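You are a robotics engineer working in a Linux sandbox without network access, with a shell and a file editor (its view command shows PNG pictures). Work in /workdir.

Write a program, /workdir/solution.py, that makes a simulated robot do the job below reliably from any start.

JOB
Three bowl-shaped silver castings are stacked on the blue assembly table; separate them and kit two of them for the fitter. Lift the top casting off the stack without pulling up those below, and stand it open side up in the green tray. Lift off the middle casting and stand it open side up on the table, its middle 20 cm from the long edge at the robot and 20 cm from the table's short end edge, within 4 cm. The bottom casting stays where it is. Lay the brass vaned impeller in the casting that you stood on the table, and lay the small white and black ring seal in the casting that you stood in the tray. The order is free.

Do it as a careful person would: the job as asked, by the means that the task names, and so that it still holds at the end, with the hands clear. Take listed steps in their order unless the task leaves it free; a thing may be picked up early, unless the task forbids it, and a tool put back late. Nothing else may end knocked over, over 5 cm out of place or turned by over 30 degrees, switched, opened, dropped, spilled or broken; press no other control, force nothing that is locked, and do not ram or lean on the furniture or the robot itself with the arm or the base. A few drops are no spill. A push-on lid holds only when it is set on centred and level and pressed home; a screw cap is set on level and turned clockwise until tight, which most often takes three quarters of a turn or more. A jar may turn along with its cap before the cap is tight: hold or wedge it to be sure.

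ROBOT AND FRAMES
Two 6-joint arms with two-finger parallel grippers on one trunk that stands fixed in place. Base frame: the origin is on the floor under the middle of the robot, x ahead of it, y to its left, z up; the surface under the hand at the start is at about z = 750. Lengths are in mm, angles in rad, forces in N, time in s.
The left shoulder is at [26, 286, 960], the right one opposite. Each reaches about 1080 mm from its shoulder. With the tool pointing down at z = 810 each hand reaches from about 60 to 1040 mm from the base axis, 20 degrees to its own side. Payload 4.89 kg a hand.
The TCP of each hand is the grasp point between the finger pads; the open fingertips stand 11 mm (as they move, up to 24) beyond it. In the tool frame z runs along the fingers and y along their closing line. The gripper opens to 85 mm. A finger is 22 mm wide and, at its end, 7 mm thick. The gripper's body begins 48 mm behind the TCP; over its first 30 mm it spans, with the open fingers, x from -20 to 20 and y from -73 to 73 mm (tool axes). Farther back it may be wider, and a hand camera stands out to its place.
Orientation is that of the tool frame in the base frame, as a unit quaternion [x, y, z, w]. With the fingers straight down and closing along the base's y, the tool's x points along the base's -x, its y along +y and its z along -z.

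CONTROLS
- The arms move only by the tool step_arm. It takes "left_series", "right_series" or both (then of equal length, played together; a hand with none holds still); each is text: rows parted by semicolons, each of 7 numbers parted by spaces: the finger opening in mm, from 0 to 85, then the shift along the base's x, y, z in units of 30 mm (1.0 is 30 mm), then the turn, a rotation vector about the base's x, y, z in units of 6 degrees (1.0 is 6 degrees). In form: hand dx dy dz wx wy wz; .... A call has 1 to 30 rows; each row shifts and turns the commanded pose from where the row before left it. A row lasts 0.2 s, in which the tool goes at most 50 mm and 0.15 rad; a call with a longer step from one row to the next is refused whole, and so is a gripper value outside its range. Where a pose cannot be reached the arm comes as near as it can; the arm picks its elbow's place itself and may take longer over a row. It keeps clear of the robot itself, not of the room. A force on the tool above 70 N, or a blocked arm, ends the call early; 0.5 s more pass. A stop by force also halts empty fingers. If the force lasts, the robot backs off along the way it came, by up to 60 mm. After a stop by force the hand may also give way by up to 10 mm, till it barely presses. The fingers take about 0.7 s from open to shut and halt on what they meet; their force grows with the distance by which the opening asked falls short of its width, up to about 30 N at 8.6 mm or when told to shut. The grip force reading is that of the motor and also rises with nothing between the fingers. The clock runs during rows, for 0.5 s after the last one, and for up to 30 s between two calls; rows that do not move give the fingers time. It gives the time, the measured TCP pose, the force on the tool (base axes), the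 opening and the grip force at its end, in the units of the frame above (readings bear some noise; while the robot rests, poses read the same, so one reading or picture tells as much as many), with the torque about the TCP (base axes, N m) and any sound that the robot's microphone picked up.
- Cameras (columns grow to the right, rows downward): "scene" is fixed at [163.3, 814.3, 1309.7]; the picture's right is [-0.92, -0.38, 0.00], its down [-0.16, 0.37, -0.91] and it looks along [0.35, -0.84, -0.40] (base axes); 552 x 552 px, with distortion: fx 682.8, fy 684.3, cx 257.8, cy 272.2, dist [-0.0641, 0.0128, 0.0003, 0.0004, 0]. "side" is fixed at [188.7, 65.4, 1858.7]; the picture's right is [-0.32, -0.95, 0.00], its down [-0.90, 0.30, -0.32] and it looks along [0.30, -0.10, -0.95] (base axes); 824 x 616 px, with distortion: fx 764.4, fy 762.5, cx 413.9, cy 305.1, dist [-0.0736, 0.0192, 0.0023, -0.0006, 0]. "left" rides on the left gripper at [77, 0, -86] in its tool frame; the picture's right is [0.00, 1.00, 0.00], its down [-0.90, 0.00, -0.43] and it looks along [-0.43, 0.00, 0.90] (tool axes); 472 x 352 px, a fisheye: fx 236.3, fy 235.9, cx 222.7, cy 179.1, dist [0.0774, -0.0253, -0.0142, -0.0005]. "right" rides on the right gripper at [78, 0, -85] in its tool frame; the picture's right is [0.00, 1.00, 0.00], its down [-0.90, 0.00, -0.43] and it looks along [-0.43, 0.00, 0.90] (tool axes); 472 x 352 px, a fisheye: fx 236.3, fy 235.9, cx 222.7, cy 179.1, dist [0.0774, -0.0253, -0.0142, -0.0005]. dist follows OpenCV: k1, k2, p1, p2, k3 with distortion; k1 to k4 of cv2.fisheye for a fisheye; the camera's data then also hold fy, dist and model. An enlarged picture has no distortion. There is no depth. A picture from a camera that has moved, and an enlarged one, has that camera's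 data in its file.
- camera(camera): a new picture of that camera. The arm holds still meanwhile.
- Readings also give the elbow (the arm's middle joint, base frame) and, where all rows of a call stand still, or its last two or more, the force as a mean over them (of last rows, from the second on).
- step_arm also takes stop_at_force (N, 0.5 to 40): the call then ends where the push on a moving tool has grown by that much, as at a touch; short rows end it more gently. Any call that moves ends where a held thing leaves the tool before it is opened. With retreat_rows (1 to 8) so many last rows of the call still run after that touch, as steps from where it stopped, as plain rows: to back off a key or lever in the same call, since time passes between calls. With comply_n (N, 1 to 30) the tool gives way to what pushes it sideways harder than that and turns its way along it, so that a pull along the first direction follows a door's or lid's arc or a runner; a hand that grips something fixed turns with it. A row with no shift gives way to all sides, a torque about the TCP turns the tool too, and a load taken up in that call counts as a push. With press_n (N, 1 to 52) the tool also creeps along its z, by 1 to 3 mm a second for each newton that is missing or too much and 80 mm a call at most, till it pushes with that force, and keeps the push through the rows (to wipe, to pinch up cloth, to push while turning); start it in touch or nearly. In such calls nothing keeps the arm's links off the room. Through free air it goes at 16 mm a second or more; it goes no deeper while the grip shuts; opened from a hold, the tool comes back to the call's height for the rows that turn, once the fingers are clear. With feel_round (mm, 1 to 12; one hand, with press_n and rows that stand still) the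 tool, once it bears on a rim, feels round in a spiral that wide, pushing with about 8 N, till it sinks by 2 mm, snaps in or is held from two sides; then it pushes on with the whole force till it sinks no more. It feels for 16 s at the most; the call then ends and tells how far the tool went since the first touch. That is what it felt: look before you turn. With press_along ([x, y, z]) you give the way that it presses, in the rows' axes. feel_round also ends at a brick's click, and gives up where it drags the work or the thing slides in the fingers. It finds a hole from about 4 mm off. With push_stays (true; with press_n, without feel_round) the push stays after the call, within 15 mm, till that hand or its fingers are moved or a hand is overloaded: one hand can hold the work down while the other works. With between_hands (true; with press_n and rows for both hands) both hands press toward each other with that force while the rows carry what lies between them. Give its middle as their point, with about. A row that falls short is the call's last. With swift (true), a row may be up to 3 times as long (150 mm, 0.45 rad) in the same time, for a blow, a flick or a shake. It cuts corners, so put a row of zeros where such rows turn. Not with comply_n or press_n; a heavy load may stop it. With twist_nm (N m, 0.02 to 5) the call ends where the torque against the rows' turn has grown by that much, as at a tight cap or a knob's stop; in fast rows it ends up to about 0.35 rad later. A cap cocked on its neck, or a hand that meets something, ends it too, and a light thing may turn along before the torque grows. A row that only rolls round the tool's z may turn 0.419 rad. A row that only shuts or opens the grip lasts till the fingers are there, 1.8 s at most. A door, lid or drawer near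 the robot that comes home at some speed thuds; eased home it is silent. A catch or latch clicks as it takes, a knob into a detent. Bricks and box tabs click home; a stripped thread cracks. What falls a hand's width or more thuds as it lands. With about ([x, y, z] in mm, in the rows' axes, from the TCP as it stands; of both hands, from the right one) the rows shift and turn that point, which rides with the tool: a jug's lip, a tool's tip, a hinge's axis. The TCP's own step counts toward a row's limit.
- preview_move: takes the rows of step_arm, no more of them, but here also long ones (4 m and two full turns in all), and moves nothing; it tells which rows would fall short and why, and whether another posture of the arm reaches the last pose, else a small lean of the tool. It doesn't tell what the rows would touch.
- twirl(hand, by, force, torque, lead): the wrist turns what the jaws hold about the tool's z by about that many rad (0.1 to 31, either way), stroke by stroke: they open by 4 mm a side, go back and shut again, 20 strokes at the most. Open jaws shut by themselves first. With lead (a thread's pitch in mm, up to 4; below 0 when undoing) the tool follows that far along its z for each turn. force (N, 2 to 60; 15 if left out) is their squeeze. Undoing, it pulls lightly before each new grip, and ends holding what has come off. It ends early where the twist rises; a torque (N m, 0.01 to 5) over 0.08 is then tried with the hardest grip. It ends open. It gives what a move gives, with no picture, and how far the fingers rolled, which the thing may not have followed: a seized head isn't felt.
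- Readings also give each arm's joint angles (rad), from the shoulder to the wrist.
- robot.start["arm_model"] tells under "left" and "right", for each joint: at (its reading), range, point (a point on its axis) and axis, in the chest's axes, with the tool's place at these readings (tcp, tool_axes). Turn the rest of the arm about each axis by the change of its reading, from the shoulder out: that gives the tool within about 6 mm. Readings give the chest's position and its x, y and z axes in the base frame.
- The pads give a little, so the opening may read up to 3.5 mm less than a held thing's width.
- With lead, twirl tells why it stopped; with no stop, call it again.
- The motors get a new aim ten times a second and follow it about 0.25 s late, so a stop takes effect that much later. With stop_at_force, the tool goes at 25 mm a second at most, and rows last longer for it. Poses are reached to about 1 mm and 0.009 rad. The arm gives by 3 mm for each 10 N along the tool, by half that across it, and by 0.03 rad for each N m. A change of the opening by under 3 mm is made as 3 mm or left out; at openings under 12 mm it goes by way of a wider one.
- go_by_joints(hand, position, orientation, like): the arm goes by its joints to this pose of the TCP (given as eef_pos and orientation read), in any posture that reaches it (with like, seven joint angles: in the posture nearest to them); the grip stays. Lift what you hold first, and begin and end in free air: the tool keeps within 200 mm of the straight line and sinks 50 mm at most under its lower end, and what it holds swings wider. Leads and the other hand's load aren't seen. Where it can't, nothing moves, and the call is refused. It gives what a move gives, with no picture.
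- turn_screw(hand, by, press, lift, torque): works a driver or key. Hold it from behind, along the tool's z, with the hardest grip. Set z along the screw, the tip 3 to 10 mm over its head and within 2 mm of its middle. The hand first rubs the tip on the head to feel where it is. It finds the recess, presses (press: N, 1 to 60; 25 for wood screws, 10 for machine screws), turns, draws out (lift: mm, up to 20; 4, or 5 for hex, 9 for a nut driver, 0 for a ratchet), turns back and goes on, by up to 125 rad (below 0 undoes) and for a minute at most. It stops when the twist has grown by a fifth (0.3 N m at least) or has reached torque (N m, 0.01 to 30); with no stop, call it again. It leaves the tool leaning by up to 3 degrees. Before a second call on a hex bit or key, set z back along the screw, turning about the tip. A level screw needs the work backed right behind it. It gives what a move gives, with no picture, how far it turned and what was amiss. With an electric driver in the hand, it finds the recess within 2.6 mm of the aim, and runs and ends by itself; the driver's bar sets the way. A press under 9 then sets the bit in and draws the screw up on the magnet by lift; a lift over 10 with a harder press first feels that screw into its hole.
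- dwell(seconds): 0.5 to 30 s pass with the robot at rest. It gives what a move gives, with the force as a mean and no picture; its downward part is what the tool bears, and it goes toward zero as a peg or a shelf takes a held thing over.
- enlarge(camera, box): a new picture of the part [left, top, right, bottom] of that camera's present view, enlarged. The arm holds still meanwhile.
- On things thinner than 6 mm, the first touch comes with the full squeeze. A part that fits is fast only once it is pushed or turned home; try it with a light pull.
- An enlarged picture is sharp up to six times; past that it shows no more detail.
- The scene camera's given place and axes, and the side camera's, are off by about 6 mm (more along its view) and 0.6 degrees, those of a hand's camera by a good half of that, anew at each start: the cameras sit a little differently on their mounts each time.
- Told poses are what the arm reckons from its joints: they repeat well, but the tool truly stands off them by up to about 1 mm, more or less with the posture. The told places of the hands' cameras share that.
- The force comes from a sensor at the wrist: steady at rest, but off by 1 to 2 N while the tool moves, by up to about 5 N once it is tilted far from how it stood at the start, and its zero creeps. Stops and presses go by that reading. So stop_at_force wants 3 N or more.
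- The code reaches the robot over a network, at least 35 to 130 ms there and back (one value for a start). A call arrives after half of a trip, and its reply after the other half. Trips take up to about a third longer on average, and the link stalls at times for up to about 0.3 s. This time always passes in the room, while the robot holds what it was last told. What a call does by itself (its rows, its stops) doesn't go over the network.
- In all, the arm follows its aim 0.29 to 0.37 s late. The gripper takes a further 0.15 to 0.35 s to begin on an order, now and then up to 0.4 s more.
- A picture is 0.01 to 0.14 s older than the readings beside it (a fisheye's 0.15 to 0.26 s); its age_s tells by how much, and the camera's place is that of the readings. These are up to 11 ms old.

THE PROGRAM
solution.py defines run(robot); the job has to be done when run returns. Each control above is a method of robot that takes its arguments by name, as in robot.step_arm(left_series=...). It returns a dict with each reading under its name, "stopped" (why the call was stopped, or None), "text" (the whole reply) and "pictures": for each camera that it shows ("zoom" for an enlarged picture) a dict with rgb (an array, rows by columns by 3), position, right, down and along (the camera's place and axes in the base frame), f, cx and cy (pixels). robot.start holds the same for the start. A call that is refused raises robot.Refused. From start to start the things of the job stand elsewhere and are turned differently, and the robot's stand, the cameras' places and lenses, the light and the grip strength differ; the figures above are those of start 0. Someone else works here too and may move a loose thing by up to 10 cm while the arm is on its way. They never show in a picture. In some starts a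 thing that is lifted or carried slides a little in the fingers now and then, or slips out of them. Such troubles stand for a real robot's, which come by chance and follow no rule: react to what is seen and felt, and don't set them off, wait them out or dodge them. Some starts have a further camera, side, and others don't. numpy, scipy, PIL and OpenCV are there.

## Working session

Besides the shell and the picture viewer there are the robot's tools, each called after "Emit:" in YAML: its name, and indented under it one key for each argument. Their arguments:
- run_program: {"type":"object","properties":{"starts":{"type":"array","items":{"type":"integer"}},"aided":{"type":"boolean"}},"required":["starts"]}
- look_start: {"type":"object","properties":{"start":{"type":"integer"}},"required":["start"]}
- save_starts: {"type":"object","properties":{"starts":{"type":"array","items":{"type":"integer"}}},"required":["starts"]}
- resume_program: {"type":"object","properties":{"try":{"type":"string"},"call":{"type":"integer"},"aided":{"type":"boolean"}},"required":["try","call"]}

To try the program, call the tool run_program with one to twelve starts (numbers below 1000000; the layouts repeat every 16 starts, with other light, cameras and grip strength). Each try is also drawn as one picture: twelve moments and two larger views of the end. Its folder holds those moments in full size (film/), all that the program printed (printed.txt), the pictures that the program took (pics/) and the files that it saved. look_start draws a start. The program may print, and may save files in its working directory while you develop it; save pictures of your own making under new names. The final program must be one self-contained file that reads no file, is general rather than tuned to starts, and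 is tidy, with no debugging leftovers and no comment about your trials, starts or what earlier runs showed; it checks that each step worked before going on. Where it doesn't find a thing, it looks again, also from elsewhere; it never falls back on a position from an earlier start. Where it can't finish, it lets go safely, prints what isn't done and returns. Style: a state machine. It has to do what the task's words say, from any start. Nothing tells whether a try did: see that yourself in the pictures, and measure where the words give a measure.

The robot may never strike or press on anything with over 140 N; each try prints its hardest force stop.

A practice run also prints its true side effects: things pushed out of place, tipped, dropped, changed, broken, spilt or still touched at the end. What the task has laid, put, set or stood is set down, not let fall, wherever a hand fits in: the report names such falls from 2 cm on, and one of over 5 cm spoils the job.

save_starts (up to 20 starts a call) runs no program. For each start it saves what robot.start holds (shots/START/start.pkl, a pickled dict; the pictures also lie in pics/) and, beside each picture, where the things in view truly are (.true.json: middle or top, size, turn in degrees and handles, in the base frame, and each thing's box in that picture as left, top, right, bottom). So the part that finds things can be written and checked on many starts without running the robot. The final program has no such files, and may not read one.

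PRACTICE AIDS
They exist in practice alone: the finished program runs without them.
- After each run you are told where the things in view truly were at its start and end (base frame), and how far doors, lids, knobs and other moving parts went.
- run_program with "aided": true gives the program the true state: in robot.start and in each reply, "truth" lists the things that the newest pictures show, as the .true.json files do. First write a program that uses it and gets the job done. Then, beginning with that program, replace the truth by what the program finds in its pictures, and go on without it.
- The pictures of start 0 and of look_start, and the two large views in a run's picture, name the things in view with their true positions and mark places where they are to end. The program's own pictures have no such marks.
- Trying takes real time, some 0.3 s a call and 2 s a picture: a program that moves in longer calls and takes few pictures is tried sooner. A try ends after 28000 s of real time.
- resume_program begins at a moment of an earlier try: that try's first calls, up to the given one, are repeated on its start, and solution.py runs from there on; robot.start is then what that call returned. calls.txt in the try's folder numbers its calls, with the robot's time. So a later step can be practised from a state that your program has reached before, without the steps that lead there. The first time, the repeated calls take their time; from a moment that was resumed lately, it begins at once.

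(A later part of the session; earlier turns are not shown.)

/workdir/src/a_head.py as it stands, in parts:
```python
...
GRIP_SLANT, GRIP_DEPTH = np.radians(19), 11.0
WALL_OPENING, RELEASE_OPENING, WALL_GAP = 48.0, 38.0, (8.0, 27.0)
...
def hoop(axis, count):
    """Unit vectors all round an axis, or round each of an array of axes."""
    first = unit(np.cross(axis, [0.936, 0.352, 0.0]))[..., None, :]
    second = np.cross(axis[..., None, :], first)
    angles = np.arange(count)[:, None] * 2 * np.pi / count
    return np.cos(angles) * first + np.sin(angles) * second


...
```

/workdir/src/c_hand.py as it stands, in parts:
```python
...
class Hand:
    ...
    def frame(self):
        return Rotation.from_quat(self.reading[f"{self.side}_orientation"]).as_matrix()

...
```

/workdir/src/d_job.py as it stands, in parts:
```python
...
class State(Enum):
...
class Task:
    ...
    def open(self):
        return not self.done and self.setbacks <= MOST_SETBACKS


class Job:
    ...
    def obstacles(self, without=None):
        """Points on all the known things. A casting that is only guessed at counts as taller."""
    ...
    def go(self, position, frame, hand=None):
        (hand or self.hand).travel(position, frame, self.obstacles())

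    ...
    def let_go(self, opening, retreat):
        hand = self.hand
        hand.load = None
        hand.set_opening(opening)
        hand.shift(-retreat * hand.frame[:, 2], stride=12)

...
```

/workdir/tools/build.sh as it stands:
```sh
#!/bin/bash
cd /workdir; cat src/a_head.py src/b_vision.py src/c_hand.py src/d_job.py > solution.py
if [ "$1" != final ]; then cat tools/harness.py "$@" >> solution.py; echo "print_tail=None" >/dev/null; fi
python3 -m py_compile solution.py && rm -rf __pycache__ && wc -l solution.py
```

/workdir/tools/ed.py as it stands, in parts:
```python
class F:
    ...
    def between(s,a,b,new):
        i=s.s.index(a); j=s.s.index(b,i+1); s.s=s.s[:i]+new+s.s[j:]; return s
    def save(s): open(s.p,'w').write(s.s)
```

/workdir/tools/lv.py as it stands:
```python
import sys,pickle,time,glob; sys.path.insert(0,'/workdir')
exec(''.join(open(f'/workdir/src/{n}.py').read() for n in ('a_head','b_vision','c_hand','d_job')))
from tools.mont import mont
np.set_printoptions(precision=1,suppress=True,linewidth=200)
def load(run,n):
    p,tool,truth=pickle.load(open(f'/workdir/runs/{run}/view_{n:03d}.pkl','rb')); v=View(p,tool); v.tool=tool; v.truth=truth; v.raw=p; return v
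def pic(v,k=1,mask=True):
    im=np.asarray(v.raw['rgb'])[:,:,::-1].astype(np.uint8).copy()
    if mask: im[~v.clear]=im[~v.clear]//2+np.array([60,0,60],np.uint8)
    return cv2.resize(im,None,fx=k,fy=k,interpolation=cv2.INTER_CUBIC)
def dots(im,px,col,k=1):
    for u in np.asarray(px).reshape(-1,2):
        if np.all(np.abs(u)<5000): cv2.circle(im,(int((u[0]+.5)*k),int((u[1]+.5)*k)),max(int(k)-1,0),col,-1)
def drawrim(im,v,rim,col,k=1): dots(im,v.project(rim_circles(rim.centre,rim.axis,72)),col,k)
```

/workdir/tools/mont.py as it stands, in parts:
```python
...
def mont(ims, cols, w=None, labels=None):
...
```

Emit:
run_program:
  starts: [7,10,12,13,1,3,16,17,18,20,21,22]
  aided: true

```text
start 7: the program ran to its end; ended at 234 s after 119 calls; force stops 0; side effects: none; picture: runs/009_start7/film.png
truly, at the start (base frame, mm): volute casting middle [517.0, 5.0, 897.0], turned -96.0 degrees; finished tray top [573.0, 300.0, 754.0], turned 21.0 degrees; volute casting middle [522.0, -4.0, 841.0], turned -90.0 degrees; line end top [550.0, -50.0, 750.0], turned -90.0 degrees; brass impeller middle [352.0, 8.0, 758.0], turned 95.0 degrees; shaft seal middle [415.0, -48.0, 759.0], turned -172.0 degrees; cable hank middle [815.0, 386.0, 1135.0], turned -90.0 degrees; cable hank middle [815.0, 511.0, 1155.0], turned -90.0 degrees; finished tray middle [573.0, 300.0, 770.0], turned 21.0 degrees; cable hank middle [815.0, 636.0, 1175.0], turned -90.0 degrees; submersible pump middle [633.0, 582.0, 921.0], turned -96.0 degrees; submersible pump middle [427.0, 539.0, 904.0], turned -84.0 degrees; volute casting middle [520.0, 0.0, 781.0], turned -90.0 degrees
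truly, at the end (base frame, mm): volute casting middle [546.0, 292.0, 785.0], turned -136.0 degrees; finished tray top [573.0, 300.0, 754.0], turned 21.0 degrees; volute casting middle [503.0, -222.0, 781.0], turned -97.0 degrees; line end top [550.0, -50.0, 750.0], turned -90.0 degrees; brass impeller middle [501.0, -223.0, 766.0], turned 98.0 degrees; shaft seal middle [547.0, 305.0, 771.0], turned 58.0 degrees; submersible pump middle [427.0, 539.0, 904.0], turned -84.0 degrees; submersible pump middle [429.0, 633.0, 890.0], turned -94.0 degrees; cable hank middle [815.0, 386.0, 1135.0], turned -90.0 degrees; cable hank middle [815.0, 511.0, 1155.0], turned -90.0 degrees
done: stand the top casting in the tray
done: stand the middle casting on its spot
done: lay the impeller in the casting on the table
done: lay the seal in the casting in the tray

start 10: the program ran to its end; ended at 263 s after 134 calls; force stops 0; side effects: none; picture: runs/009_start10/film.png
truly, at the start (base frame, mm): volute casting middle [467.0, -45.0, 897.0], turned -96.0 degrees; finished tray top [512.0, 241.0, 754.0], turned 169.0 degrees; volute casting middle [472.0, -54.0, 841.0], turned -90.0 degrees; brass impeller middle [330.0, 51.0, 758.0], turned -34.0 degrees; shaft seal middle [327.0, 121.0, 759.0], turned 179.0 degrees; cable hank middle [765.0, 336.0, 1135.0], turned -90.0 degrees; cable hank middle [765.0, 461.0, 1155.0], turned -90.0 degrees; finished tray middle [512.0, 241.0, 770.0], turned 169.0 degrees; submersible pump middle [583.0, 532.0, 921.0], turned -96.0 degrees; submersible pump middle [377.0, 489.0, 904.0], turned -84.0 degrees; cable hank middle [765.0, 586.0, 1175.0], turned -90.0 degrees; cable hank middle [995.0, 300.0, 1135.0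], turned -90.0 degrees; volute casting middle [470.0, -50.0, 781.0], turned -90.0 degrees
truly, at the end (base frame, mm): volute casting middle [484.0, 251.0, 785.0], turned -93.0 degrees; finished tray top [512.0, 241.0, 754.0], turned 169.0 degrees; volute casting middle [450.0, -266.0, 781.0], turned -107.0 degrees; line end top [500.0, -100.0, 750.0], turned -90.0 degrees; brass impeller middle [448.0, -265.0, 766.0], turned -15.0 degrees; shaft seal middle [483.0, 264.0, 771.0], turned 171.0 degrees; submersible pump middle [377.0, 489.0, 904.0], turned -84.0 degrees; cable hank middle [765.0, 336.0, 1135.0], turned -90.0 degrees; cable hank middle [765.0, 461.0, 1155.0], turned -90.0 degrees; submersible pump middle [379.0, 583.0, 890.0], turned -94.0 degrees; submersible pump middle [583.0, 532.0, 921.0], turned -96.0 degrees
CARRY_PART (impeller): stopped in row 7 (right hand): the held thing left the tool; the commanded pose is now the measured one
done: stand the top casting in the tray
done: stand the middle casting on its spot
done: lay the impeller in the casting on the table
done: lay the seal in the casting in the tray

start 12: the program ran to its end; ended at 223 s after 116 calls; force stops 0; side effects: none; picture: runs/009_start12/film.png
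truly, at the start (base frame, mm): volute casting middle [567.0, 55.0, 897.0], turned -96.0 degrees; finished tray top [628.0, 379.0, 754.0], turned -12.0 degrees; volute casting middle [572.0, 46.0, 841.0], turned -90.0 degrees; line end top [600.0, 0.0, 750.0], turned -90.0 degrees; brass impeller middle [411.0, 12.0, 758.0], turned -26.0 degrees; shaft seal middle [444.0, -81.0, 759.0], turned 86.0 degrees; cable hank middle [865.0, 436.0, 1135.0], turned -90.0 degrees; volute casting middle [570.0, 50.0, 781.0], turned -90.0 degrees; finished tray middle [628.0, 379.0, 770.0], turned -12.0 degrees
truly, at the end (base frame, mm): volute casting middle [599.0, 385.0, 785.0], turned -73.0 degrees; finished tray top [628.0, 379.0, 754.0], turned -12.0 degrees; volute casting middle [552.0, -165.0, 781.0], turned -106.0 degrees; line end top [600.0, 0.0, 750.0], turned -90.0 degrees; brass impeller middle [550.0, -164.0, 766.0], turned -21.0 degrees; shaft seal middle [599.0, 399.0, 771.0], turned -11.0 degrees; submersible pump middle [477.0, 589.0, 904.0], turned -84.0 degrees
done: stand the top casting in the tray
done: stand the middle casting on its spot
done: lay the impeller in the casting on the table
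done: lay the seal in the casting in the tray

start 13: the program ran to its end; ended at 231 s after 116 calls; force stops 0; side effects: none; picture: runs/009_start13/film.png
truly, at the start (base frame, mm): volute casting middle [567.0, -45.0, 897.0], turned -96.0 degrees; finished tray top [769.0, 205.0, 754.0], turned -165.0 degrees; volute casting middle [572.0, -54.0, 841.0], turned -90.0 degrees; line end top [600.0, -100.0, 750.0], turned -90.0 degrees; brass impeller middle [425.0, -317.0, 758.0], turned 95.0 degrees; shaft seal middle [410.0, -11.0, 759.0], turned -170.0 degrees; cable hank middle [865.0, 336.0, 1135.0], turned -90.0 degrees; volute casting middle [570.0, -50.0, 781.0], turned -90.0 degrees; finished tray middle [769.0, 205.0, 770.0], turned -165.0 degrees; cable hank middle [865.0, 461.0, 1155.0], turned -90.0 degrees; submersible pump middle [477.0, 489.0, 904.0], turned -84.0 degrees
truly, at the end (base frame, mm): volute casting middle [738.0, 204.0, 785.0], turned -132.0 degrees; finished tray top [769.0, 205.0, 754.0], turned -165.0 degrees; volute casting middle [549.0, -266.0, 781.0], turned -106.0 degrees; line end top [600.0, -100.0, 750.0], turned -90.0 degrees; brass impeller middle [546.0, -266.0, 766.0], turned 96.0 degrees; shaft seal middle [738.0, 220.0, 771.0], turned 101.0 degrees; submersible pump middle [477.0, 489.0, 904.0], turned -84.0 degrees; submersible pump middle [479.0, 583.0, 890.0], turned -94.0 degrees
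done: stand the top casting in the tray
done: stand the middle casting on its spot
done: lay the impeller in the casting on the table
done: lay the seal in the casting in the tray

start 1: the program ran to its end; ended at 288 s after 151 calls; force stops 0; side effects: none; picture: runs/009_start1/film.png
truly, at the start (base frame, mm): volute casting middle [467.0, 5.0, 897.0], turned -96.0 degrees; finished tray top [584.0, 284.0, 754.0], turned 83.0 degrees; volute casting middle [472.0, -4.0, 841.0], turned -90.0 degrees; brass impeller middle [293.0, 4.0, 758.0], turned 47.0 degrees; shaft seal middle [364.0, 83.0, 759.0], turned -17.0 degrees; cable hank middle [765.0, 386.0, 1135.0], turned -90.0 degrees; cable hank middle [765.0, 511.0, 1155.0], turned -90.0 degrees; finished tray middle [584.0, 284.0, 770.0], turned 83.0 degrees; volute casting middle [470.0, 0.0, 781.0], turned -90.0 degrees; cable hank middle [995.0, 350.0, 1135.0], turned -90.0 degrees
truly, at the end (base frame, mm): volute casting middle [575.0, 284.0, 785.0], turned -103.0 degrees; finished tray top [584.0, 284.0, 754.0], turned 83.0 degrees; volute casting middle [452.0, -216.0, 781.0], turned -107.0 degrees; line end top [500.0, -50.0, 750.0], turned -90.0 degrees; brass impeller middle [449.0, -216.0, 766.0], turned 43.0 degrees; shaft seal middle [575.0, 298.0, 771.0], turned -104.0 degrees; submersible pump middle [377.0, 539.0, 904.0], turned -84.0 degrees; cable hank middle [765.0, 386.0, 1135.0], turned -90.0 degrees; cable hank middle [765.0, 511.0, 1155.0], turned -90.0 degrees; submersible pump middle [379.0, 633.0, 890.0], turned -94.0 degrees; submersible pump middle [583.0, 582.0, 921.0], turned -96.0 degrees
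GRIP_PART (impeller): stopped in row 7 (right hand): the held thing left the tool; the commanded pose is now the measured one
CARRY_PART (impeller): stopped in row 8 (right hand): the held thing left the tool; the commanded pose is now the measured one
done: stand the top casting in the tray
done: stand the middle casting on its spot
done: lay the impeller in the casting on the table
done: lay the seal in the casting in the tray

start 3: the program ran to its end; ended at 216 s after 114 calls; force stops 0; side effects: none; picture: runs/009_start3/film.png
truly, at the start (base frame, mm): volute casting middle [567.0, -45.0, 897.0], turned -96.0 degrees; finished tray top [759.0, 299.0, 754.0], turned -108.0 degrees; volute casting middle [572.0, -54.0, 841.0], turned -90.0 degrees; brass impeller middle [436.0, -126.0, 758.0], turned 51.0 degrees; shaft seal middle [418.0, -48.0, 759.0], turned 67.0 degrees; cable hank middle [865.0, 336.0, 1135.0], turned -90.0 degrees; volute casting middle [570.0, -50.0, 781.0], turned -90.0 degrees; finished tray middle [759.0, 299.0, 770.0], turned -108.0 degrees; cable hank middle [865.0, 461.0, 1155.0], turned -90.0 degrees; submersible pump middle [477.0, 489.0, 904.0], turned -84.0 degrees
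truly, at the end (base frame, mm): volute casting middle [742.0, 273.0, 785.0], turned -93.0 degrees; finished tray top [759.0, 299.0, 754.0], turned -108.0 degrees; volute casting middle [546.0, -268.0, 781.0], turned -106.0 degrees; line end top [600.0, -100.0, 750.0], turned -90.0 degrees; brass impeller middle [544.0, -268.0, 766.0], turned 67.0 degrees; shaft seal middle [741.0, 286.0, 771.0], turned -22.0 degrees; submersible pump middle [477.0, 489.0, 904.0], turned -84.0 degrees; submersible pump middle [479.0, 583.0, 890.0], turned -94.0 degrees
done: stand the top casting in the tray
done: stand the middle casting on its spot
done: lay the impeller in the casting on the table
done: lay the seal in the casting in the tray

start 16: the program ran to its end; ended at 219 s after 114 calls; force stops 0; side effects: none; picture: runs/009_start16/film.png
truly, at the start (base frame, mm): volute casting middle [517.0, -45.0, 897.0], turned -96.0 degrees; finished tray top [654.0, 247.0, 754.0], turned 116.0 degrees; volute casting middle [522.0, -54.0, 841.0], turned -90.0 degrees; brass impeller middle [363.0, -347.0, 758.0], turned 146.0 degrees; shaft seal middle [476.0, 73.0, 759.0], turned 120.0 degrees; volute casting middle [520.0, -50.0, 781.0], turned -90.0 degrees; cable hank middle [815.0, 336.0, 1135.0], turned -90.0 degrees
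truly, at the end (base frame, mm): volute casting middle [647.0, 243.0, 785.0], turned -112.0 degrees; finished tray top [654.0, 247.0, 754.0], turned 116.0 degrees; volute casting middle [500.0, -270.0, 781.0], turned -107.0 degrees; line end top [550.0, -100.0, 750.0], turned -90.0 degrees; brass impeller middle [497.0, -270.0, 766.0], turned 145.0 degrees; shaft seal middle [645.0, 256.0, 771.0], turned 69.0 degrees; submersible pump middle [427.0, 489.0, 904.0], turned -84.0 degrees; submersible pump middle [429.0, 583.0, 890.0], turned -94.0 degrees; cable hank middle [815.0, 336.0, 1135.0], turned -90.0 degrees; cable hank middle [815.0, 461.0, 1155.0], turned -90.0 degrees; submersible pump middle [633.0, 532.0, 921.0], turned -96.0 degrees
done: stand the top casting in the tray
done: stand the middle casting on its spot
done: lay the impeller in the casting on the table
done: lay the seal in the casting in the tray

start 17: the program ran to its end; ended at 186 s after 112 calls; force stops 0; side effects: none; picture: runs/009_start17/film.png
truly, at the start (base frame, mm): volute casting middle [467.0, 5.0, 897.0], turned -96.0 degrees; finished tray top [584.0, 284.0, 754.0], turned 83.0 degrees; volute casting middle [472.0, -4.0, 841.0], turned -90.0 degrees; line end top [500.0, -50.0, 750.0], turned -90.0 degrees; brass impeller middle [293.0, 4.0, 758.0], turned 47.0 degrees; shaft seal middle [364.0, 83.0, 759.0], turned -17.0 degrees; cable hank middle [765.0, 386.0, 1135.0], turned -90.0 degrees; cable hank middle [765.0, 511.0, 1155.0], turned -90.0 degrees; volute casting middle [470.0, 0.0, 781.0], turned -90.0 degrees; finished tray middle [584.0, 284.0, 770.0], turned 83.0 degrees; submersible pump middle [377.0, 539.0, 904.0], turned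 -84.0 degrees
truly, at the end (base frame, mm): volute casting middle [573.0, 282.0, 785.0], turned -103.0 degrees; finished tray top [584.0, 284.0, 754.0], turned 83.0 degrees; volute casting middle [643.0, -349.0, 781.0], turned -105.0 degrees; line end top [500.0, -50.0, 750.0], turned -90.0 degrees; brass impeller middle [293.0, 4.0, 758.0], turned 47.0 degrees; shaft seal middle [364.0, 83.0, 759.0], turned -17.0 degrees; submersible pump middle [377.0, 539.0, 904.0], turned -84.0 degrees; cable hank middle [765.0, 386.0, 1135.0], turned -90.0 degrees; cable hank middle [765.0, 511.0, 1155.0], turned -90.0 degrees; submersible pump middle [379.0, 633.0, 890.0], turned -94.0 degrees; submersible pump middle [583.0, 582.0, 921.0], turned -96.0 degrees; cable hank middle [765.0, 636.0, 1175.0], turned -90.0 degrees
STAND_CASTING (middle): the casting did not land at the height of its place
STAND_CASTING (middle): the casting did not land at the height of its place
STAND_CASTING (middle): the casting did not land at the height of its place
STAND_CASTING (middle): the casting did not land at the height of its place
STAND_CASTING (middle): the casting did not land at the height of its place
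STAND_CASTING (middle): the casting did not land at the height of its place
CARRY_CASTING (middle): the right hand did not get to [ 642. -367.  861.]
CARRY_CASTING (middle): the right hand did not get to [ 642. -367.  861.]
STAND_CASTING (middle): the casting did not land at the height of its place
STAND_CASTING (middle): the casting did not land at the height of its place
done: stand the top casting in the tray
NOT DONE: stand the middle casting on its spot
NOT DONE: lay the impeller in the casting on the table
NOT DONE: lay the seal in the casting in the tray

start 18: the program ran to its end; ended at 245 s after 127 calls; force stops 0; side effects: none; picture: runs/009_start18/film.png
truly, at the start (base frame, mm): volute casting middle [517.0, -45.0, 897.0], turned -96.0 degrees; finished tray top [739.0, 153.0, 754.0], turned 79.0 degrees; volute casting middle [522.0, -54.0, 841.0], turned -90.0 degrees; brass impeller middle [365.0, 93.0, 758.0], turned 78.0 degrees; shaft seal middle [341.0, -11.0, 759.0], turned -90.0 degrees; cable hank middle [815.0, 336.0, 1135.0], turned -90.0 degrees; submersible pump middle [427.0, 489.0, 904.0], turned -84.0 degrees; cable hank middle [815.0, 461.0, 1155.0], turned -90.0 degrees; finished tray middle [739.0, 153.0, 770.0], turned 79.0 degrees; submersible pump middle [633.0, 532.0, 921.0], turned -96.0 degrees; volute casting middle [520.0, -50.0, 781.0], turned -90.0 degrees; submersible pump middle [429.0, 583.0, 890.0], turned -94.0 degrees
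truly, at the end (base frame, mm): volute casting middle [731.0, 153.0, 785.0], turned -113.0 degrees; finished tray top [739.0, 153.0, 754.0], turned 79.0 degrees; volute casting middle [501.0, -266.0, 781.0], turned -106.0 degrees; line end top [550.0, -100.0, 750.0], turned -90.0 degrees; brass impeller middle [498.0, -266.0, 766.0], turned 90.0 degrees; shaft seal middle [731.0, 165.0, 771.0], turned -165.0 degrees; submersible pump middle [427.0, 489.0, 904.0], turned -84.0 degrees; submersible pump middle [429.0, 583.0, 890.0], turned -94.0 degrees; cable hank middle [815.0, 336.0, 1135.0], turned -90.0 degrees; cable hank middle [815.0, 461.0, 1155.0], turned -90.0 degrees; submersible pump middle [633.0, 532.0, 921.0], turned -96.0 degrees
GRIP_PART (impeller): the fingers shut to 46 mm, which is not the impeller
done: stand the top casting in the tray
done: stand the middle casting on its spot
done: lay the impeller in the casting on the table
done: lay the seal in the casting in the tray

start 20: the program ran to its end; ended at 224 s after 118 calls; force stops 0; side effects: none; picture: runs/009_start20/film.png
truly, at the start (base frame, mm): volute casting middle [567.0, 5.0, 897.0], turned -96.0 degrees; finished tray top [470.0, 286.0, 754.0], turned -114.0 degrees; volute casting middle [572.0, -4.0, 841.0], turned -90.0 degrees; brass impeller middle [406.0, -230.0, 758.0], turned -4.0 degrees; shaft seal middle [426.0, 2.0, 759.0], turned -85.0 degrees; volute casting middle [570.0, 0.0, 781.0], turned -90.0 degrees; finished tray middle [470.0, 286.0, 770.0], turned -114.0 degrees; cable hank middle [865.0, 386.0, 1135.0], turned -90.0 degrees
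truly, at the end (base frame, mm): volute casting middle [448.0, 262.0, 785.0], turned -93.0 degrees; finished tray top [470.0, 286.0, 754.0], turned -114.0 degrees; volute casting middle [550.0, -217.0, 781.0], turned -107.0 degrees; line end top [600.0, -50.0, 750.0], turned -90.0 degrees; brass impeller middle [547.0, -218.0, 766.0], turned 12.0 degrees; shaft seal middle [447.0, 276.0, 771.0], turned -175.0 degrees; submersible pump middle [477.0, 539.0, 904.0], turned -84.0 degrees; submersible pump middle [479.0, 633.0, 890.0], turned -94.0 degrees; finished tray middle [470.0, 286.0, 770.0], turned -114.0 degrees
done: stand the top casting in the tray
done: stand the middle casting on its spot
done: lay the impeller in the casting on the table
done: lay the seal in the casting in the tray

start 21: the program ran to its end; ended at 242 s after 125 calls; force stops 0; side effects: none; picture: runs/009_start21/film.png
truly, at the start (base frame, mm): volute casting middle [567.0, 55.0, 897.0], turned -96.0 degrees; finished tray top [682.0, 289.0, 754.0], turned 96.0 degrees; volute casting middle [572.0, 46.0, 841.0], turned -90.0 degrees; brass impeller middle [438.0, 66.0, 758.0], turned 90.0 degrees; shaft seal middle [418.0, 173.0, 759.0], turned 99.0 degrees; submersible pump middle [477.0, 589.0, 904.0], turned -84.0 degrees; finished tray middle [682.0, 289.0, 770.0], turned 96.0 degrees; cable hank middle [865.0, 436.0, 1135.0], turned -90.0 degrees; volute casting middle [570.0, 50.0, 781.0], turned -90.0 degrees; submersible pump middle [479.0, 683.0, 890.0], turned -94.0 degrees; submersible pump middle [683.0, 632.0, 921.0], turned -96.0 degrees; cable hank middle [865.0, 561.0, 1155.0], turned -90.0 degrees
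truly, at the end (base frame, mm): volute casting middle [675.0, 285.0, 785.0], turned -123.0 degrees; finished tray top [682.0, 289.0, 754.0], turned 96.0 degrees; volute casting middle [552.0, -171.0, 781.0], turned -107.0 degrees; line end top [600.0, 0.0, 750.0], turned -90.0 degrees; brass impeller middle [551.0, -173.0, 766.0], turned 86.0 degrees; shaft seal middle [674.0, 298.0, 771.0], turned 100.0 degrees; submersible pump middle [477.0, 589.0, 904.0], turned -84.0 degrees
GRIP_PART (impeller): the fingers shut to 46 mm, which is not the impeller
done: stand the top casting in the tray
done: stand the middle casting on its spot
done: lay the impeller in the casting on the table
done: lay the seal in the casting in the tray

start 22: the program ran to its end; ended at 217 s after 114 calls; force stops 0; side effects: none; picture: runs/009_start22/film.png
truly, at the start (base frame, mm): volute casting middle [567.0, 5.0, 897.0], turned -96.0 degrees; finished tray top [734.0, 303.0, 754.0], turned 127.0 degrees; volute casting middle [572.0, -4.0, 841.0], turned -90.0 degrees; brass impeller middle [406.0, -204.0, 758.0], turned -158.0 degrees; shaft seal middle [490.0, 216.0, 759.0], turned -23.0 degrees; cable hank middle [865.0, 386.0, 1135.0], turned -90.0 degrees; volute casting middle [570.0, 0.0, 781.0], turned -90.0 degrees; submersible pump middle [477.0, 539.0, 904.0], turned -84.0 degrees; finished tray middle [734.0, 303.0, 770.0], turned 127.0 degrees
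truly, at the end (base frame, mm): volute casting middle [728.0, 296.0, 785.0], turned -103.0 degrees; finished tray top [734.0, 303.0, 754.0], turned 127.0 degrees; volute casting middle [547.0, -219.0, 781.0], turned -106.0 degrees; line end top [600.0, -50.0, 750.0], turned -90.0 degrees; brass impeller middle [544.0, -219.0, 766.0], turned -159.0 degrees; shaft seal middle [727.0, 310.0, 771.0], turned -23.0 degrees; submersible pump middle [477.0, 539.0, 904.0], turned -84.0 degrees; submersible pump middle [479.0, 633.0, 890.0], turned -94.0 degrees
done: stand the top casting in the tray
done: stand the middle casting on its spot
done: lay the impeller in the casting on the table
done: lay the seal in the casting in the tray
```

```bash
cd /workdir && echo S17; grep 'camera_error\|table_corner' runs/009_start17/log.txt | cut -c1-120; sed -n '/> FIND_CASTING middle/,$p' runs/009_start17/log.txt | head -44 | cut -c1-140
```

```text
S17
    find_camera_error(1) 0.2s: [-1.5  1.2 -4.5]
    find_camera_error(1) 0.3s: [ 2.   0.  -1.5]
    find_table_corner(2) 0.0s: (array([ 248.2, -414.2,  750. ]), np.float64(-0.008726646259971648))
  > FIND_CASTING middle t71
      #36 t74.8 r [ 499.8  -10.8 1041.9] F [0.0, -0.5, 0.2] gap 85.1  
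      #37 cam right vol:573,282,785/0 vol:472,-4,841/11 bra:293,4,758/0 sha:364,83,759/0 vol:470,0,781/0 fin:584,284,770/0
    find_rims(1) 0.6s: ['[468.1   0.8 872.3] tilt 10.7 score 0.92 err [-1.1 -0.3  0.9]']
      #38 t77.3 r [502.  -44.7 997.4] F [0.6, 1.0, 0.8] gap 85.1  
      #39 cam right vol:573,282,785/0 vol:472,-4,841/11 bra:293,4,758/0 sha:364,83,759/0 vol:470,0,781/0 fin:584,284,770/0
    find_rims(2) 0.6s: ['[468.7   1.  871.5] tilt 10.4 score 0.93 err [-0.8 -0.   0. ]']
  > GRIP_CASTING middle t77
      #40 t80.0 r [501.9 -44.6 997.4] F [0.4, 0.9, 0.7] gap 48.0  
      #41 t82.0 r [480.3 -72.7 933.3] F [-0.2, 0.6, 1.4] gap 48.0  
      #42 cam right vol:573,282,785/0 vol:472,-4,841/11 bra:293,4,758/0 sha:364,83,759/0 vol:470,0,781/0 fin:584,284,770/0
    track_rim(1) 0.0s: [468.5   0.9 871.5] tilt 11.2 score 0.92 err [-0.7 -0.4  0.1]
      #43 t86.7 r [480.2 -63.4 868.6] F [-0.4, 1.0, 0.8] gap 48.0 5.0 
      #44 t88.1 r [480.2 -63.4 868.6] F [-0.3, 0.7, 0.7] gap 48.0  
      #45 t90.1 r [479.4 -63.1 868.7] F [-2.2, 1.3, 1.0] gap 14.4  
      #46 t92.5 r [479.9 -63.8 890.8] F [0.4, 0.1, -4.6] gap 14.1  
      #47 t93.8 r [479.8 -63.8 890.8] F [0.6, 0.3, -4.4] gap 14.1  
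  > CARRY_CASTING middle t94
      #48 cam right vol:573,282,785/0 vol:477,-4,863/11 bra:293,4,758/0 sha:364,83,759/0 vol:470,0,781/0 fin:584,284,770/0
    track_rim(1) 0.4s: [473.8  -0.6 894.4] tilt 10.9 score 0.90 err [-0.2 -1.6  1. ]
      #49 t98.4 r [ 454.3 -278.   839.5] F [-0.5, 0.5, -2.7] gap 14.1  
      #50 cam right vol:573,282,785/0 vol:450,-214,822/0 bra:293,4,758/0 sha:364,83,759/0 vol:470,0,781/0
    track_rim(1) 0.0s: [ 449.7 -215.6  853.8] tilt 0.2 score 0.93 err [-0.2 -1.6  0.8]
  > STAND_CASTING middle t98
      #51 t99.9 r [ 454.3 -278.   839.6] F [-0.1, 0.3, -2.9] gap 14.1  
      #52 t102.1 r [ 454.2 -278.2  820.4] F [-0.3, -0.2, 1.2] gap 13.1 4.0 stopped in row 8 (right hand): the force on the tool changed by a
      #53 t104.3 r [ 454.  -277.4  844.5] F [0.4, 1.0, -3.6] gap 13.6  
!!! STAND_CASTING (middle): the casting did not land at the height of its place
  > RECOVER middle t104
      #54 t105.7 r [ 454.  -277.4  844.5] F [-0.1, 0.4, -3.1] gap 13.6  
  > CARRY_CASTING middle t106
      #55 cam right vol:573,282,785/0 vol:453,-211,792/11 bra:293,4,758/0 sha:364,83,759/0 vol:470,0,781/0
    track_rim(1) 0.4s: [ 454.2 -206.1  823.1] tilt 11.4 score 0.99 err [ 0.2 -1.1  0.7]
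      #56 t108.2 r [ 448.1 -290.   861.2] F [-0.3, 1.2, -1.1] gap 13.6  
      #57 cam right vol:573,282,785/0 vol:451,-228,800/20 bra:293,4,758/0 sha:364,83,759/0 vol:470,0,781/0
    track_rim(1) 0.4s: [ 448.2 -221.6  826.7] tilt 16.0 score 0.61 err [-1.4 -2.  -3.1]
  > STAND_CASTING middle t108
      #58 t110.1 r [ 448.1 -290.   861.3] F [-0.1, 1.0, -1.3] gap 13.6  
      #59 t111.2 r [ 448.2 -290.2  860.9] F [-0.3, 0.5, -1.0] gap 13.6 4.0 stopped in row 3 (right hand): the force on the tool changed by a
      #60 t113.4 r [ 447.4 -289.2  885.9] F [-1.3, 1.3, -0.5] gap 12.5  
!!! STAND_CASTING (middle): the casting did not land at the height of its place
  > RECOVER middle t113
      #61 t114.8 r [ 448.5 -289.9  885.9] F [-1.3, 1.4, -1.1] gap 12.5  
  > CARRY_CASTING middle t115
```

```bash
cd /workdir && for s in 1 10; do echo S$s; grep -B9 '!!!.*left the tool' runs/009_start$s/log.txt | grep -v '  > \|!!!' | cut -c1-120; done; grep -i -m3 'thud\|sound' runs/009_start1/calls.txt | cut -c1-200; sed -n 76,80p runs/009_start1/calls.txt | cut -c1-250
```

```text
S1
      #74 cam right vol:575,284,785/0 vol:452,-216,781/0 bra:293,4,758/0 sha:364,83,759/0 vol:470,0,781/0 fin:584,284,77
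    find_impellers(1) 0.0s: [(array([293.9,   5. , 750. ]), 0.94, array([0.9, 1. , 0. ]))]
    refine_rim(1) 0.0s: [468.5  -0.4 812. ] tilt 0.0 score 0.00 err [-1.5 -0.4  0. ]
    refine_rim(1) 0.0s: [575.3 285.4 816. ] tilt 0.0 score 0.00 err [0.3 1.4 0. ]
    refine_rim(1) 0.0s: [ 450.3 -216.3  812. ] tilt 0.0 score 0.00 err [-1.7 -0.3  0. ]
      #75 t135.0 r [294.7   5.1 826.4] F [-0.1, -0.5, 0.5] gap 80.0  
      #76 t138.9 r [293.1   4.8 772.1] F [0.3, -0.4, 0.6] gap 80.0 5.0 
      #77 t140.8 r [293.1   4.7 772.2] F [-0.1, -1.1, 1.0] gap 58.5  
      #78 t143.1 r [292.6   4.6 797.3] F [0.1, 0.0, 0.2] gap 46.0  stopped in row 7 (right hand): the held thing left th
--
    refine_rim(1) 0.0s: [468.5  -0.4 812. ] tilt 0.0 score 0.00 err [-1.5 -0.4  0. ]
    refine_rim(1) 0.0s: [575.3 285.4 816. ] tilt 0.0 score 0.00 err [0.3 1.4 0. ]
    refine_rim(1) 0.0s: [ 450.3 -216.3  812. ] tilt 0.0 score 0.00 err [-1.7 -0.3  0. ]
      #92 t167.0 r [293.4   4.8 826.4] F [-0.1, -0.1, 0.4] gap 80.0  
      #93 t170.9 r [293.5   5.2 771.5] F [-0.5, -0.2, 1.1] gap 80.0 5.0 
      #94 t172.7 r [293.6   5.2 771.7] F [-0.2, -0.5, 1.0] gap 58.5  
      #95 t174.8 r [293.3   4.8 796.8] F [-0.1, 0.1, -1.1] gap 58.5  
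      #96 t176.9 r [366.7 -98.4 849.7] F [0.1, 0.2, 0.4] gap 46.0  stopped in row 8 (right hand): the held thing left th
S10
    refine_rim(1) 0.0s: [469.9 -49.7 812. ] tilt 0.0 score 0.00 err [-0.1  0.3  0. ]
    refine_rim(1) 0.0s: [474.1 249.1 825.1] tilt 2.4 score 0.26 err [-9.4 -0.7  9.1]
    refine_rim(1) 0.0s: [ 450.5 -265.4  812. ] tilt 0.0 score 0.00 err [0.5 0.6 0. ]
      #75 t139.8 r [332.6  51.  827.2] F [-0.2, -0.2, -0.5] gap 80.3  
      #76 t143.7 r [332.7  51.3 771.2] F [-0.1, -0.2, -0.1] gap 80.3 5.0 
      #77 t145.7 r [332.6  51.2 771.5] F [-0.6, -1.0, 0.2] gap 59.5  
      #78 t147.9 r [332.9  51.4 796.1] F [-0.2, 0.0, -1.8] gap 59.5  
      #79 t149.8 r [361.9 -27.6 861.2] F [-0.4, 0.2, -0.7] gap 46.4  stopped in row 7 (right hand): the held thing left 
76 138.9 s step_arm
77 140.8 s step_arm
78 143.1 s step_arm
79 144.4 s step_arm
80 146.4 s step_arm
```

```bash
cd /workdir && sed -n '/> FIND_CASTING middle/,$p' runs/009_start17/log.txt | tail -n +45 | grep -v '  > \|!!!' | cut -c1-110 | sed 's/bra:.*//; s/vol:573,282,785.0//' | head -48; python3 - <<'E'
exec(open('/workdir/tools/lv.py').read())
ns=[int(f[-7:-4]) for f in sorted(glob.glob('runs/009_start17/view_*.pkl'))]; ns=[n for n in ns if n>=48][:9]
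cv2.imwrite('/workdir/v/a.png',mont([pic(load('009_start17',n),1,False) for n in ns],3,1416,ns))
E
```

```text
      #62 cam right  vol:454,-243,811/37 
    track_rim(1) 0.4s: [ 441.6 -214.7  879. ] tilt 13.1 score 0.35 err [-19.3  29.7  37.8]
      #63 t118.8 r [ 640.4 -366.8  860.6] F [-2.4, 1.2, -0.3] gap 13.6  
      #64 cam right  vol:621,-308,802/23 
    track_rim(1) 0.4s: [ 631.  -294.6  821.9] tilt 18.0 score 0.43 err [ 7.2  4.2 -9.6]
      #65 t120.7 r [ 640.4 -366.7  860.6] F [-2.1, 1.3, -0.2] gap 13.6  
      #66 t121.9 r [ 640.4 -367.4  859.2] F [-0.1, -0.7, 0.2] gap 13.6 4.0 stopped in row 3 (right hand): the 
      #67 t124.0 r [ 641.  -367.2  885.4] F [-0.1, 0.3, -2.9] gap 12.5  
      #68 t125.4 r [ 641.  -366.9  885.6] F [-0.1, 0.5, -2.3] gap 12.5  
      #69 cam right  vol:635,-319,810/36 
    track_rim(1) 0.5s: [ 629.1 -301.2  898.5] tilt 20.7 score 0.22 err [-14.7  24.3  59.5]
      #70 t127.9 r [ 642.6 -369.6  863.4] F [0.7, -4.0, 5.4] gap 13.6  
      #71 cam right  vol:635,-309,801/22 
    track_rim(1) 0.4s: [ 634.1 -302.9  827.2] tilt 17.5 score 0.54 err [-1.7 -3.2 -3.4]
      #72 t129.8 r [ 642.6 -369.4  863.4] F [0.5, -4.3, 5.6] gap 13.6  
      #73 t131.0 r [ 642.8 -369.5  862. ] F [-0.6, 1.5, -2.6] gap 13.6 4.0 stopped in row 3 (right hand): the 
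      #74 t133.2 r [ 642.6 -370.4  888. ] F [-1.1, 1.8, -0.7] gap 12.5  
      #75 t134.6 r [ 642.6 -370.4  888. ] F [-0.9, 1.6, 0.1] gap 12.5  
      #76 cam right  vol:640,-324,811/37 
    track_rim(1) 0.4s: [ 634.4 -304.6  914.4] tilt 17.1 score 0.24 err [-3.6 28.3 73.8]
      #77 t137.0 r [ 642.8 -367.3  862. ] F [0.8, -2.6, 4.5] gap 13.6  
      #78 cam right  vol:636,-307,800/21 
    track_rim(1) 0.4s: [ 635.6 -311.6  835.8] tilt 18.4 score 0.58 err [ -1.1 -14.3   6.4]
      #79 t138.9 r [ 642.9 -367.2  861.9] F [0.8, -2.0, 4.0] gap 13.6  
      #80 t140.1 r [ 642.6 -366.8  860.1] F [-1.2, 1.6, -1.4] gap 13.6 4.0 stopped in row 3 (right hand): the 
      #81 t142.3 r [ 641.9 -366.6  885.1] F [-0.6, 0.7, -2.4] gap 12.5  
      #82 t143.7 r [ 641.9 -366.6  885.1] F [-0.7, 0.8, -1.8] gap 12.5  
      #83 cam right  vol:643,-318,810/35 
    track_rim(1) 0.4s: [ 637.1 -294.8  907.4] tilt 20.9 score 0.26 err [-2.8 33.8 68.5]
      #84 t146.1 r [ 643.1 -369.2  864.5] F [0.4, -3.3, 4.9] gap 13.1  
      #85 cam right  vol:640,-309,802/22 
    track_rim(1) 0.4s: [ 654.4 -309.1  830. ] tilt 16.0 score 0.56 err [14.1 -8.6 -1.8]
      #86 t148.0 r [ 643.1 -369.   864.5] F [0.2, -3.4, 4.8] gap 13.1  
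      #87 t149.2 r [ 642.8 -367.8  864.1] F [-0.4, 1.2, -1.3] gap 13.1 4.0 stopped in row 3 (right hand): the 
      #88 t151.3 r [ 641.9 -366.6  888.5] F [-1.0, 1.3, -2.1] gap 12.0  
      #89 t152.7 r [ 641.9 -366.7  888.5] F [-1.2, 1.3, -1.6] gap 12.0  
      #90 cam right  vol:647,-321,812/39 
    track_rim(1) 0.4s: [ 635.9 -296.1  914.4] tilt 17.9 score 0.24 err [-8.3 34.  72.9]
      #91 t155.2 r [ 645.9 -379.5  878.2] F [0.6, -25.4, 36.5] gap 12.8  
      #92 t156.5 r [ 645.9 -379.1  877.7] F [0.9, -24.5, 34.9] gap 12.8  
      #93 cam right  vol:649,-327,808/31 
    track_rim(1) 0.4s: [ 658.6 -321.8  858.1] tilt 28.5 score 0.26 err [20.4 -5.  22.8]
      #94 t158.7 r [ 638.7 -356.9  846.3] F [-0.1, -3.0, 2.8] gap 13.6  
      #95 t160.1 r [ 638.7 -356.8  846.2] F [-0.4, -3.4, 2.9] gap 13.6  
      #96 cam right  vol:642,-289,794/14 
    track_rim(1) 0.5s: [ 639.5 -283.5  824.8] tilt 13.7 score 0.96 err [-0.  -1.4  0.7]
      #97 t163.2 r [ 632.3 -366.5  856.7] F [-1.0, 0.0, -1.0] gap 12.5  
      #98 cam right  vol:642,-301,799/19 
```

View /workdir/v/a.png

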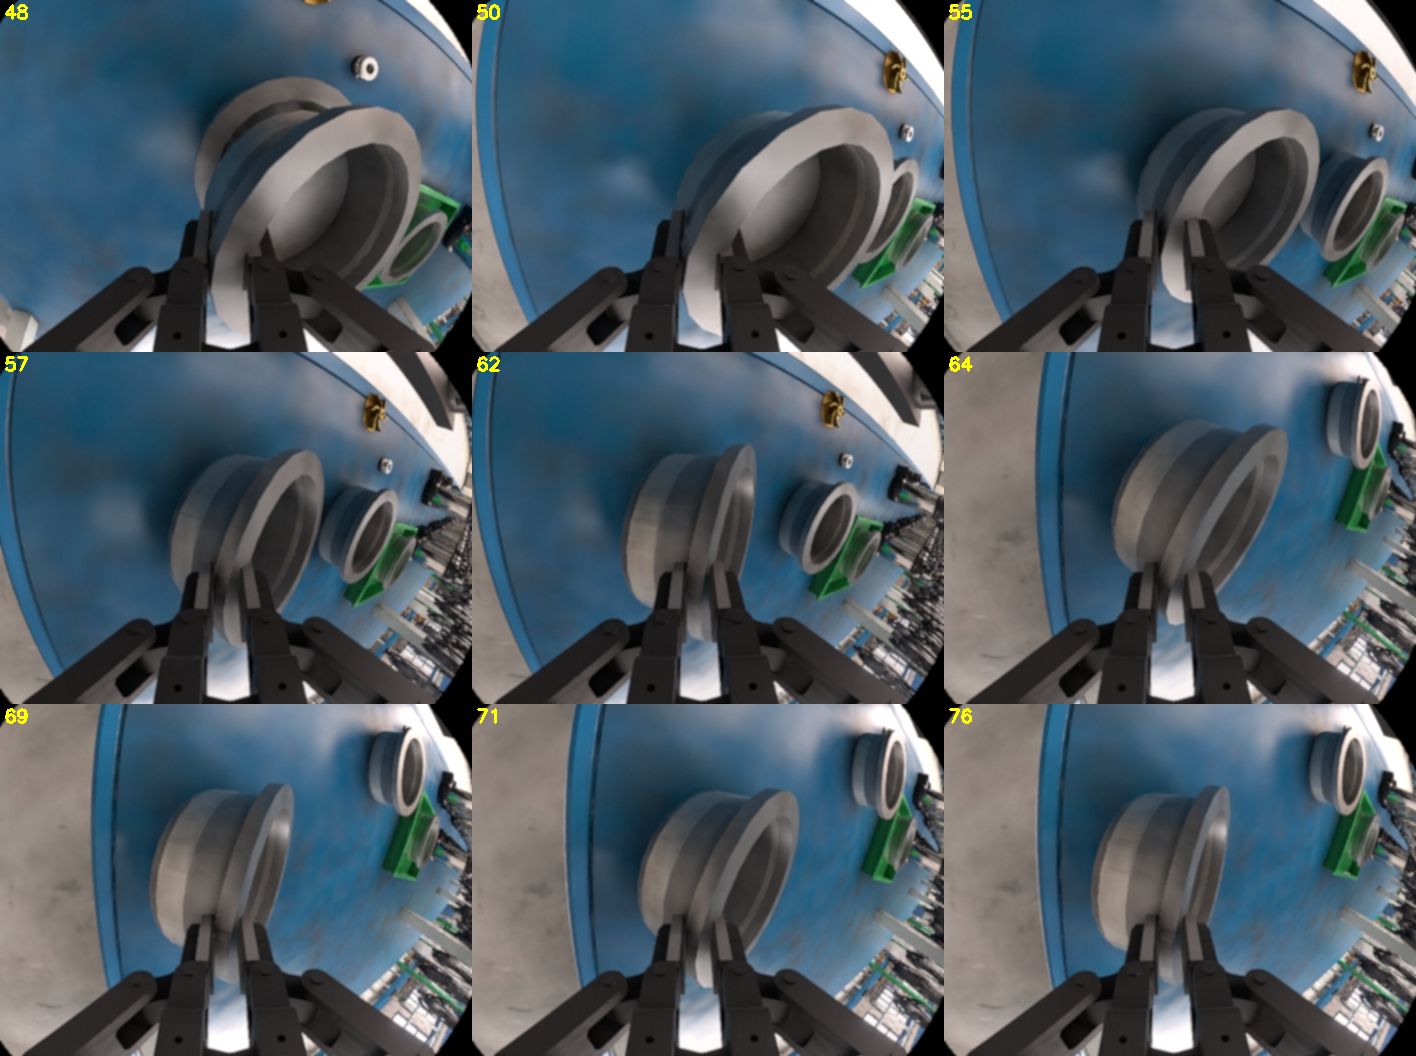

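```bash
cd /workdir && cp -r src src_v1 && python3 - <<'E'
import sys; sys.path.insert(0,'/workdir')
from tools.ed import F
F('a_head').sub("GRIP_SLANT, GRIP_DEPTH = np.radians(19), 11.0\nWALL_OPENING, RELEASE_OPENING, WALL_GAP = 48.0, 38.0, (8.0, 27.0)",
"GRIP_RADIUS, GRIP_DEPTH = 62.0, 25.0\nWALL_OPENING, RELEASE_OPENING, WALL_GAP = 44.0, 38.0, (4.0, 24.0)").save()
f=F('d_job')
f.between('''        """Grips the wall, if it can''','''            for sign in (1, -1):''','''        """Grips the wall, if it can at the rim's high side, so deep that the flange rests above the pads."""
        cloud = self.obstacles(self.task.thing)
        options = []
        for outward in hoop(rim.axis, 72):
            y_axis, z_axis = outward, -rim.axis
            position = rim.centre + GRIP_RADIUS * outward + GRIP_DEPTH * z_axis
''').sub("self.go(position - 65 * frame[:, 2], frame)","self.go(position - 78 * frame[:, 2], frame)").sub("self.let_go(RELEASE_OPENING, 62)","self.let_go(RELEASE_OPENING, 72)").save()
E
cat > tools/x_stop.py <<'E'
_choose = Job.choose
def _c(self):
    if self.tasks['middle'].done: return State.END
    return _choose(self)
Job.choose = _c
E
tools/build.sh tools/x_stop.py
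```

```text
1381 solution.py
```

Emit:
run_program:
  starts: [0]
  aided: true

```text
start 0: the program ran to its end; ended at 131 s after 71 calls; force stops 0; side effects: none; picture: runs/010_start0/film.png
truly, at the start (base frame, mm): volute casting middle [517.0, -45.0, 897.0], turned -96.0 degrees; finished tray top [654.0, 247.0, 754.0], turned 116.0 degrees; volute casting middle [522.0, -54.0, 841.0], turned -90.0 degrees; brass impeller middle [363.0, -347.0, 758.0], turned 146.0 degrees; shaft seal middle [476.0, 73.0, 759.0], turned 120.0 degrees; cable hank middle [815.0, 336.0, 1135.0], turned -90.0 degrees; finished tray middle [654.0, 247.0, 770.0], turned 116.0 degrees; volute casting middle [520.0, -50.0, 781.0], turned -90.0 degrees; cable hank middle [815.0, 461.0, 1155.0], turned -90.0 degrees; submersible pump middle [427.0, 489.0, 904.0], turned -84.0 degrees
truly, at the end (base frame, mm): volute casting middle [664.0, 220.0, 785.0], turned -139.0 degrees; finished tray top [654.0, 247.0, 754.0], turned 116.0 degrees; volute casting middle [499.0, -267.0, 781.0], turned -118.0 degrees; line end top [550.0, -100.0, 750.0], turned -90.0 degrees; brass impeller middle [363.0, -347.0, 758.0], turned 146.0 degrees; shaft seal middle [476.0, 73.0, 759.0], turned 120.0 degrees; volute casting middle [520.0, -50.0, 781.0], turned -90.0 degrees; submersible pump middle [427.0, 489.0, 904.0], turned -84.0 degrees; submersible pump middle [429.0, 583.0, 890.0], turned -94.0 degrees; finished tray middle [654.0, 247.0, 770.0], turned 116.0 degrees; cable hank middle [815.0, 336.0, 1135.0], turned -90.0 degrees; submersible pump middle [633.0, 532.0, 921.0], turned -96.0 degrees
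done: stand the top casting in the tray
done: stand the middle casting on its spot
NOT DONE: lay the impeller in the casting on the table
NOT DONE: lay the seal in the casting in the tray
```

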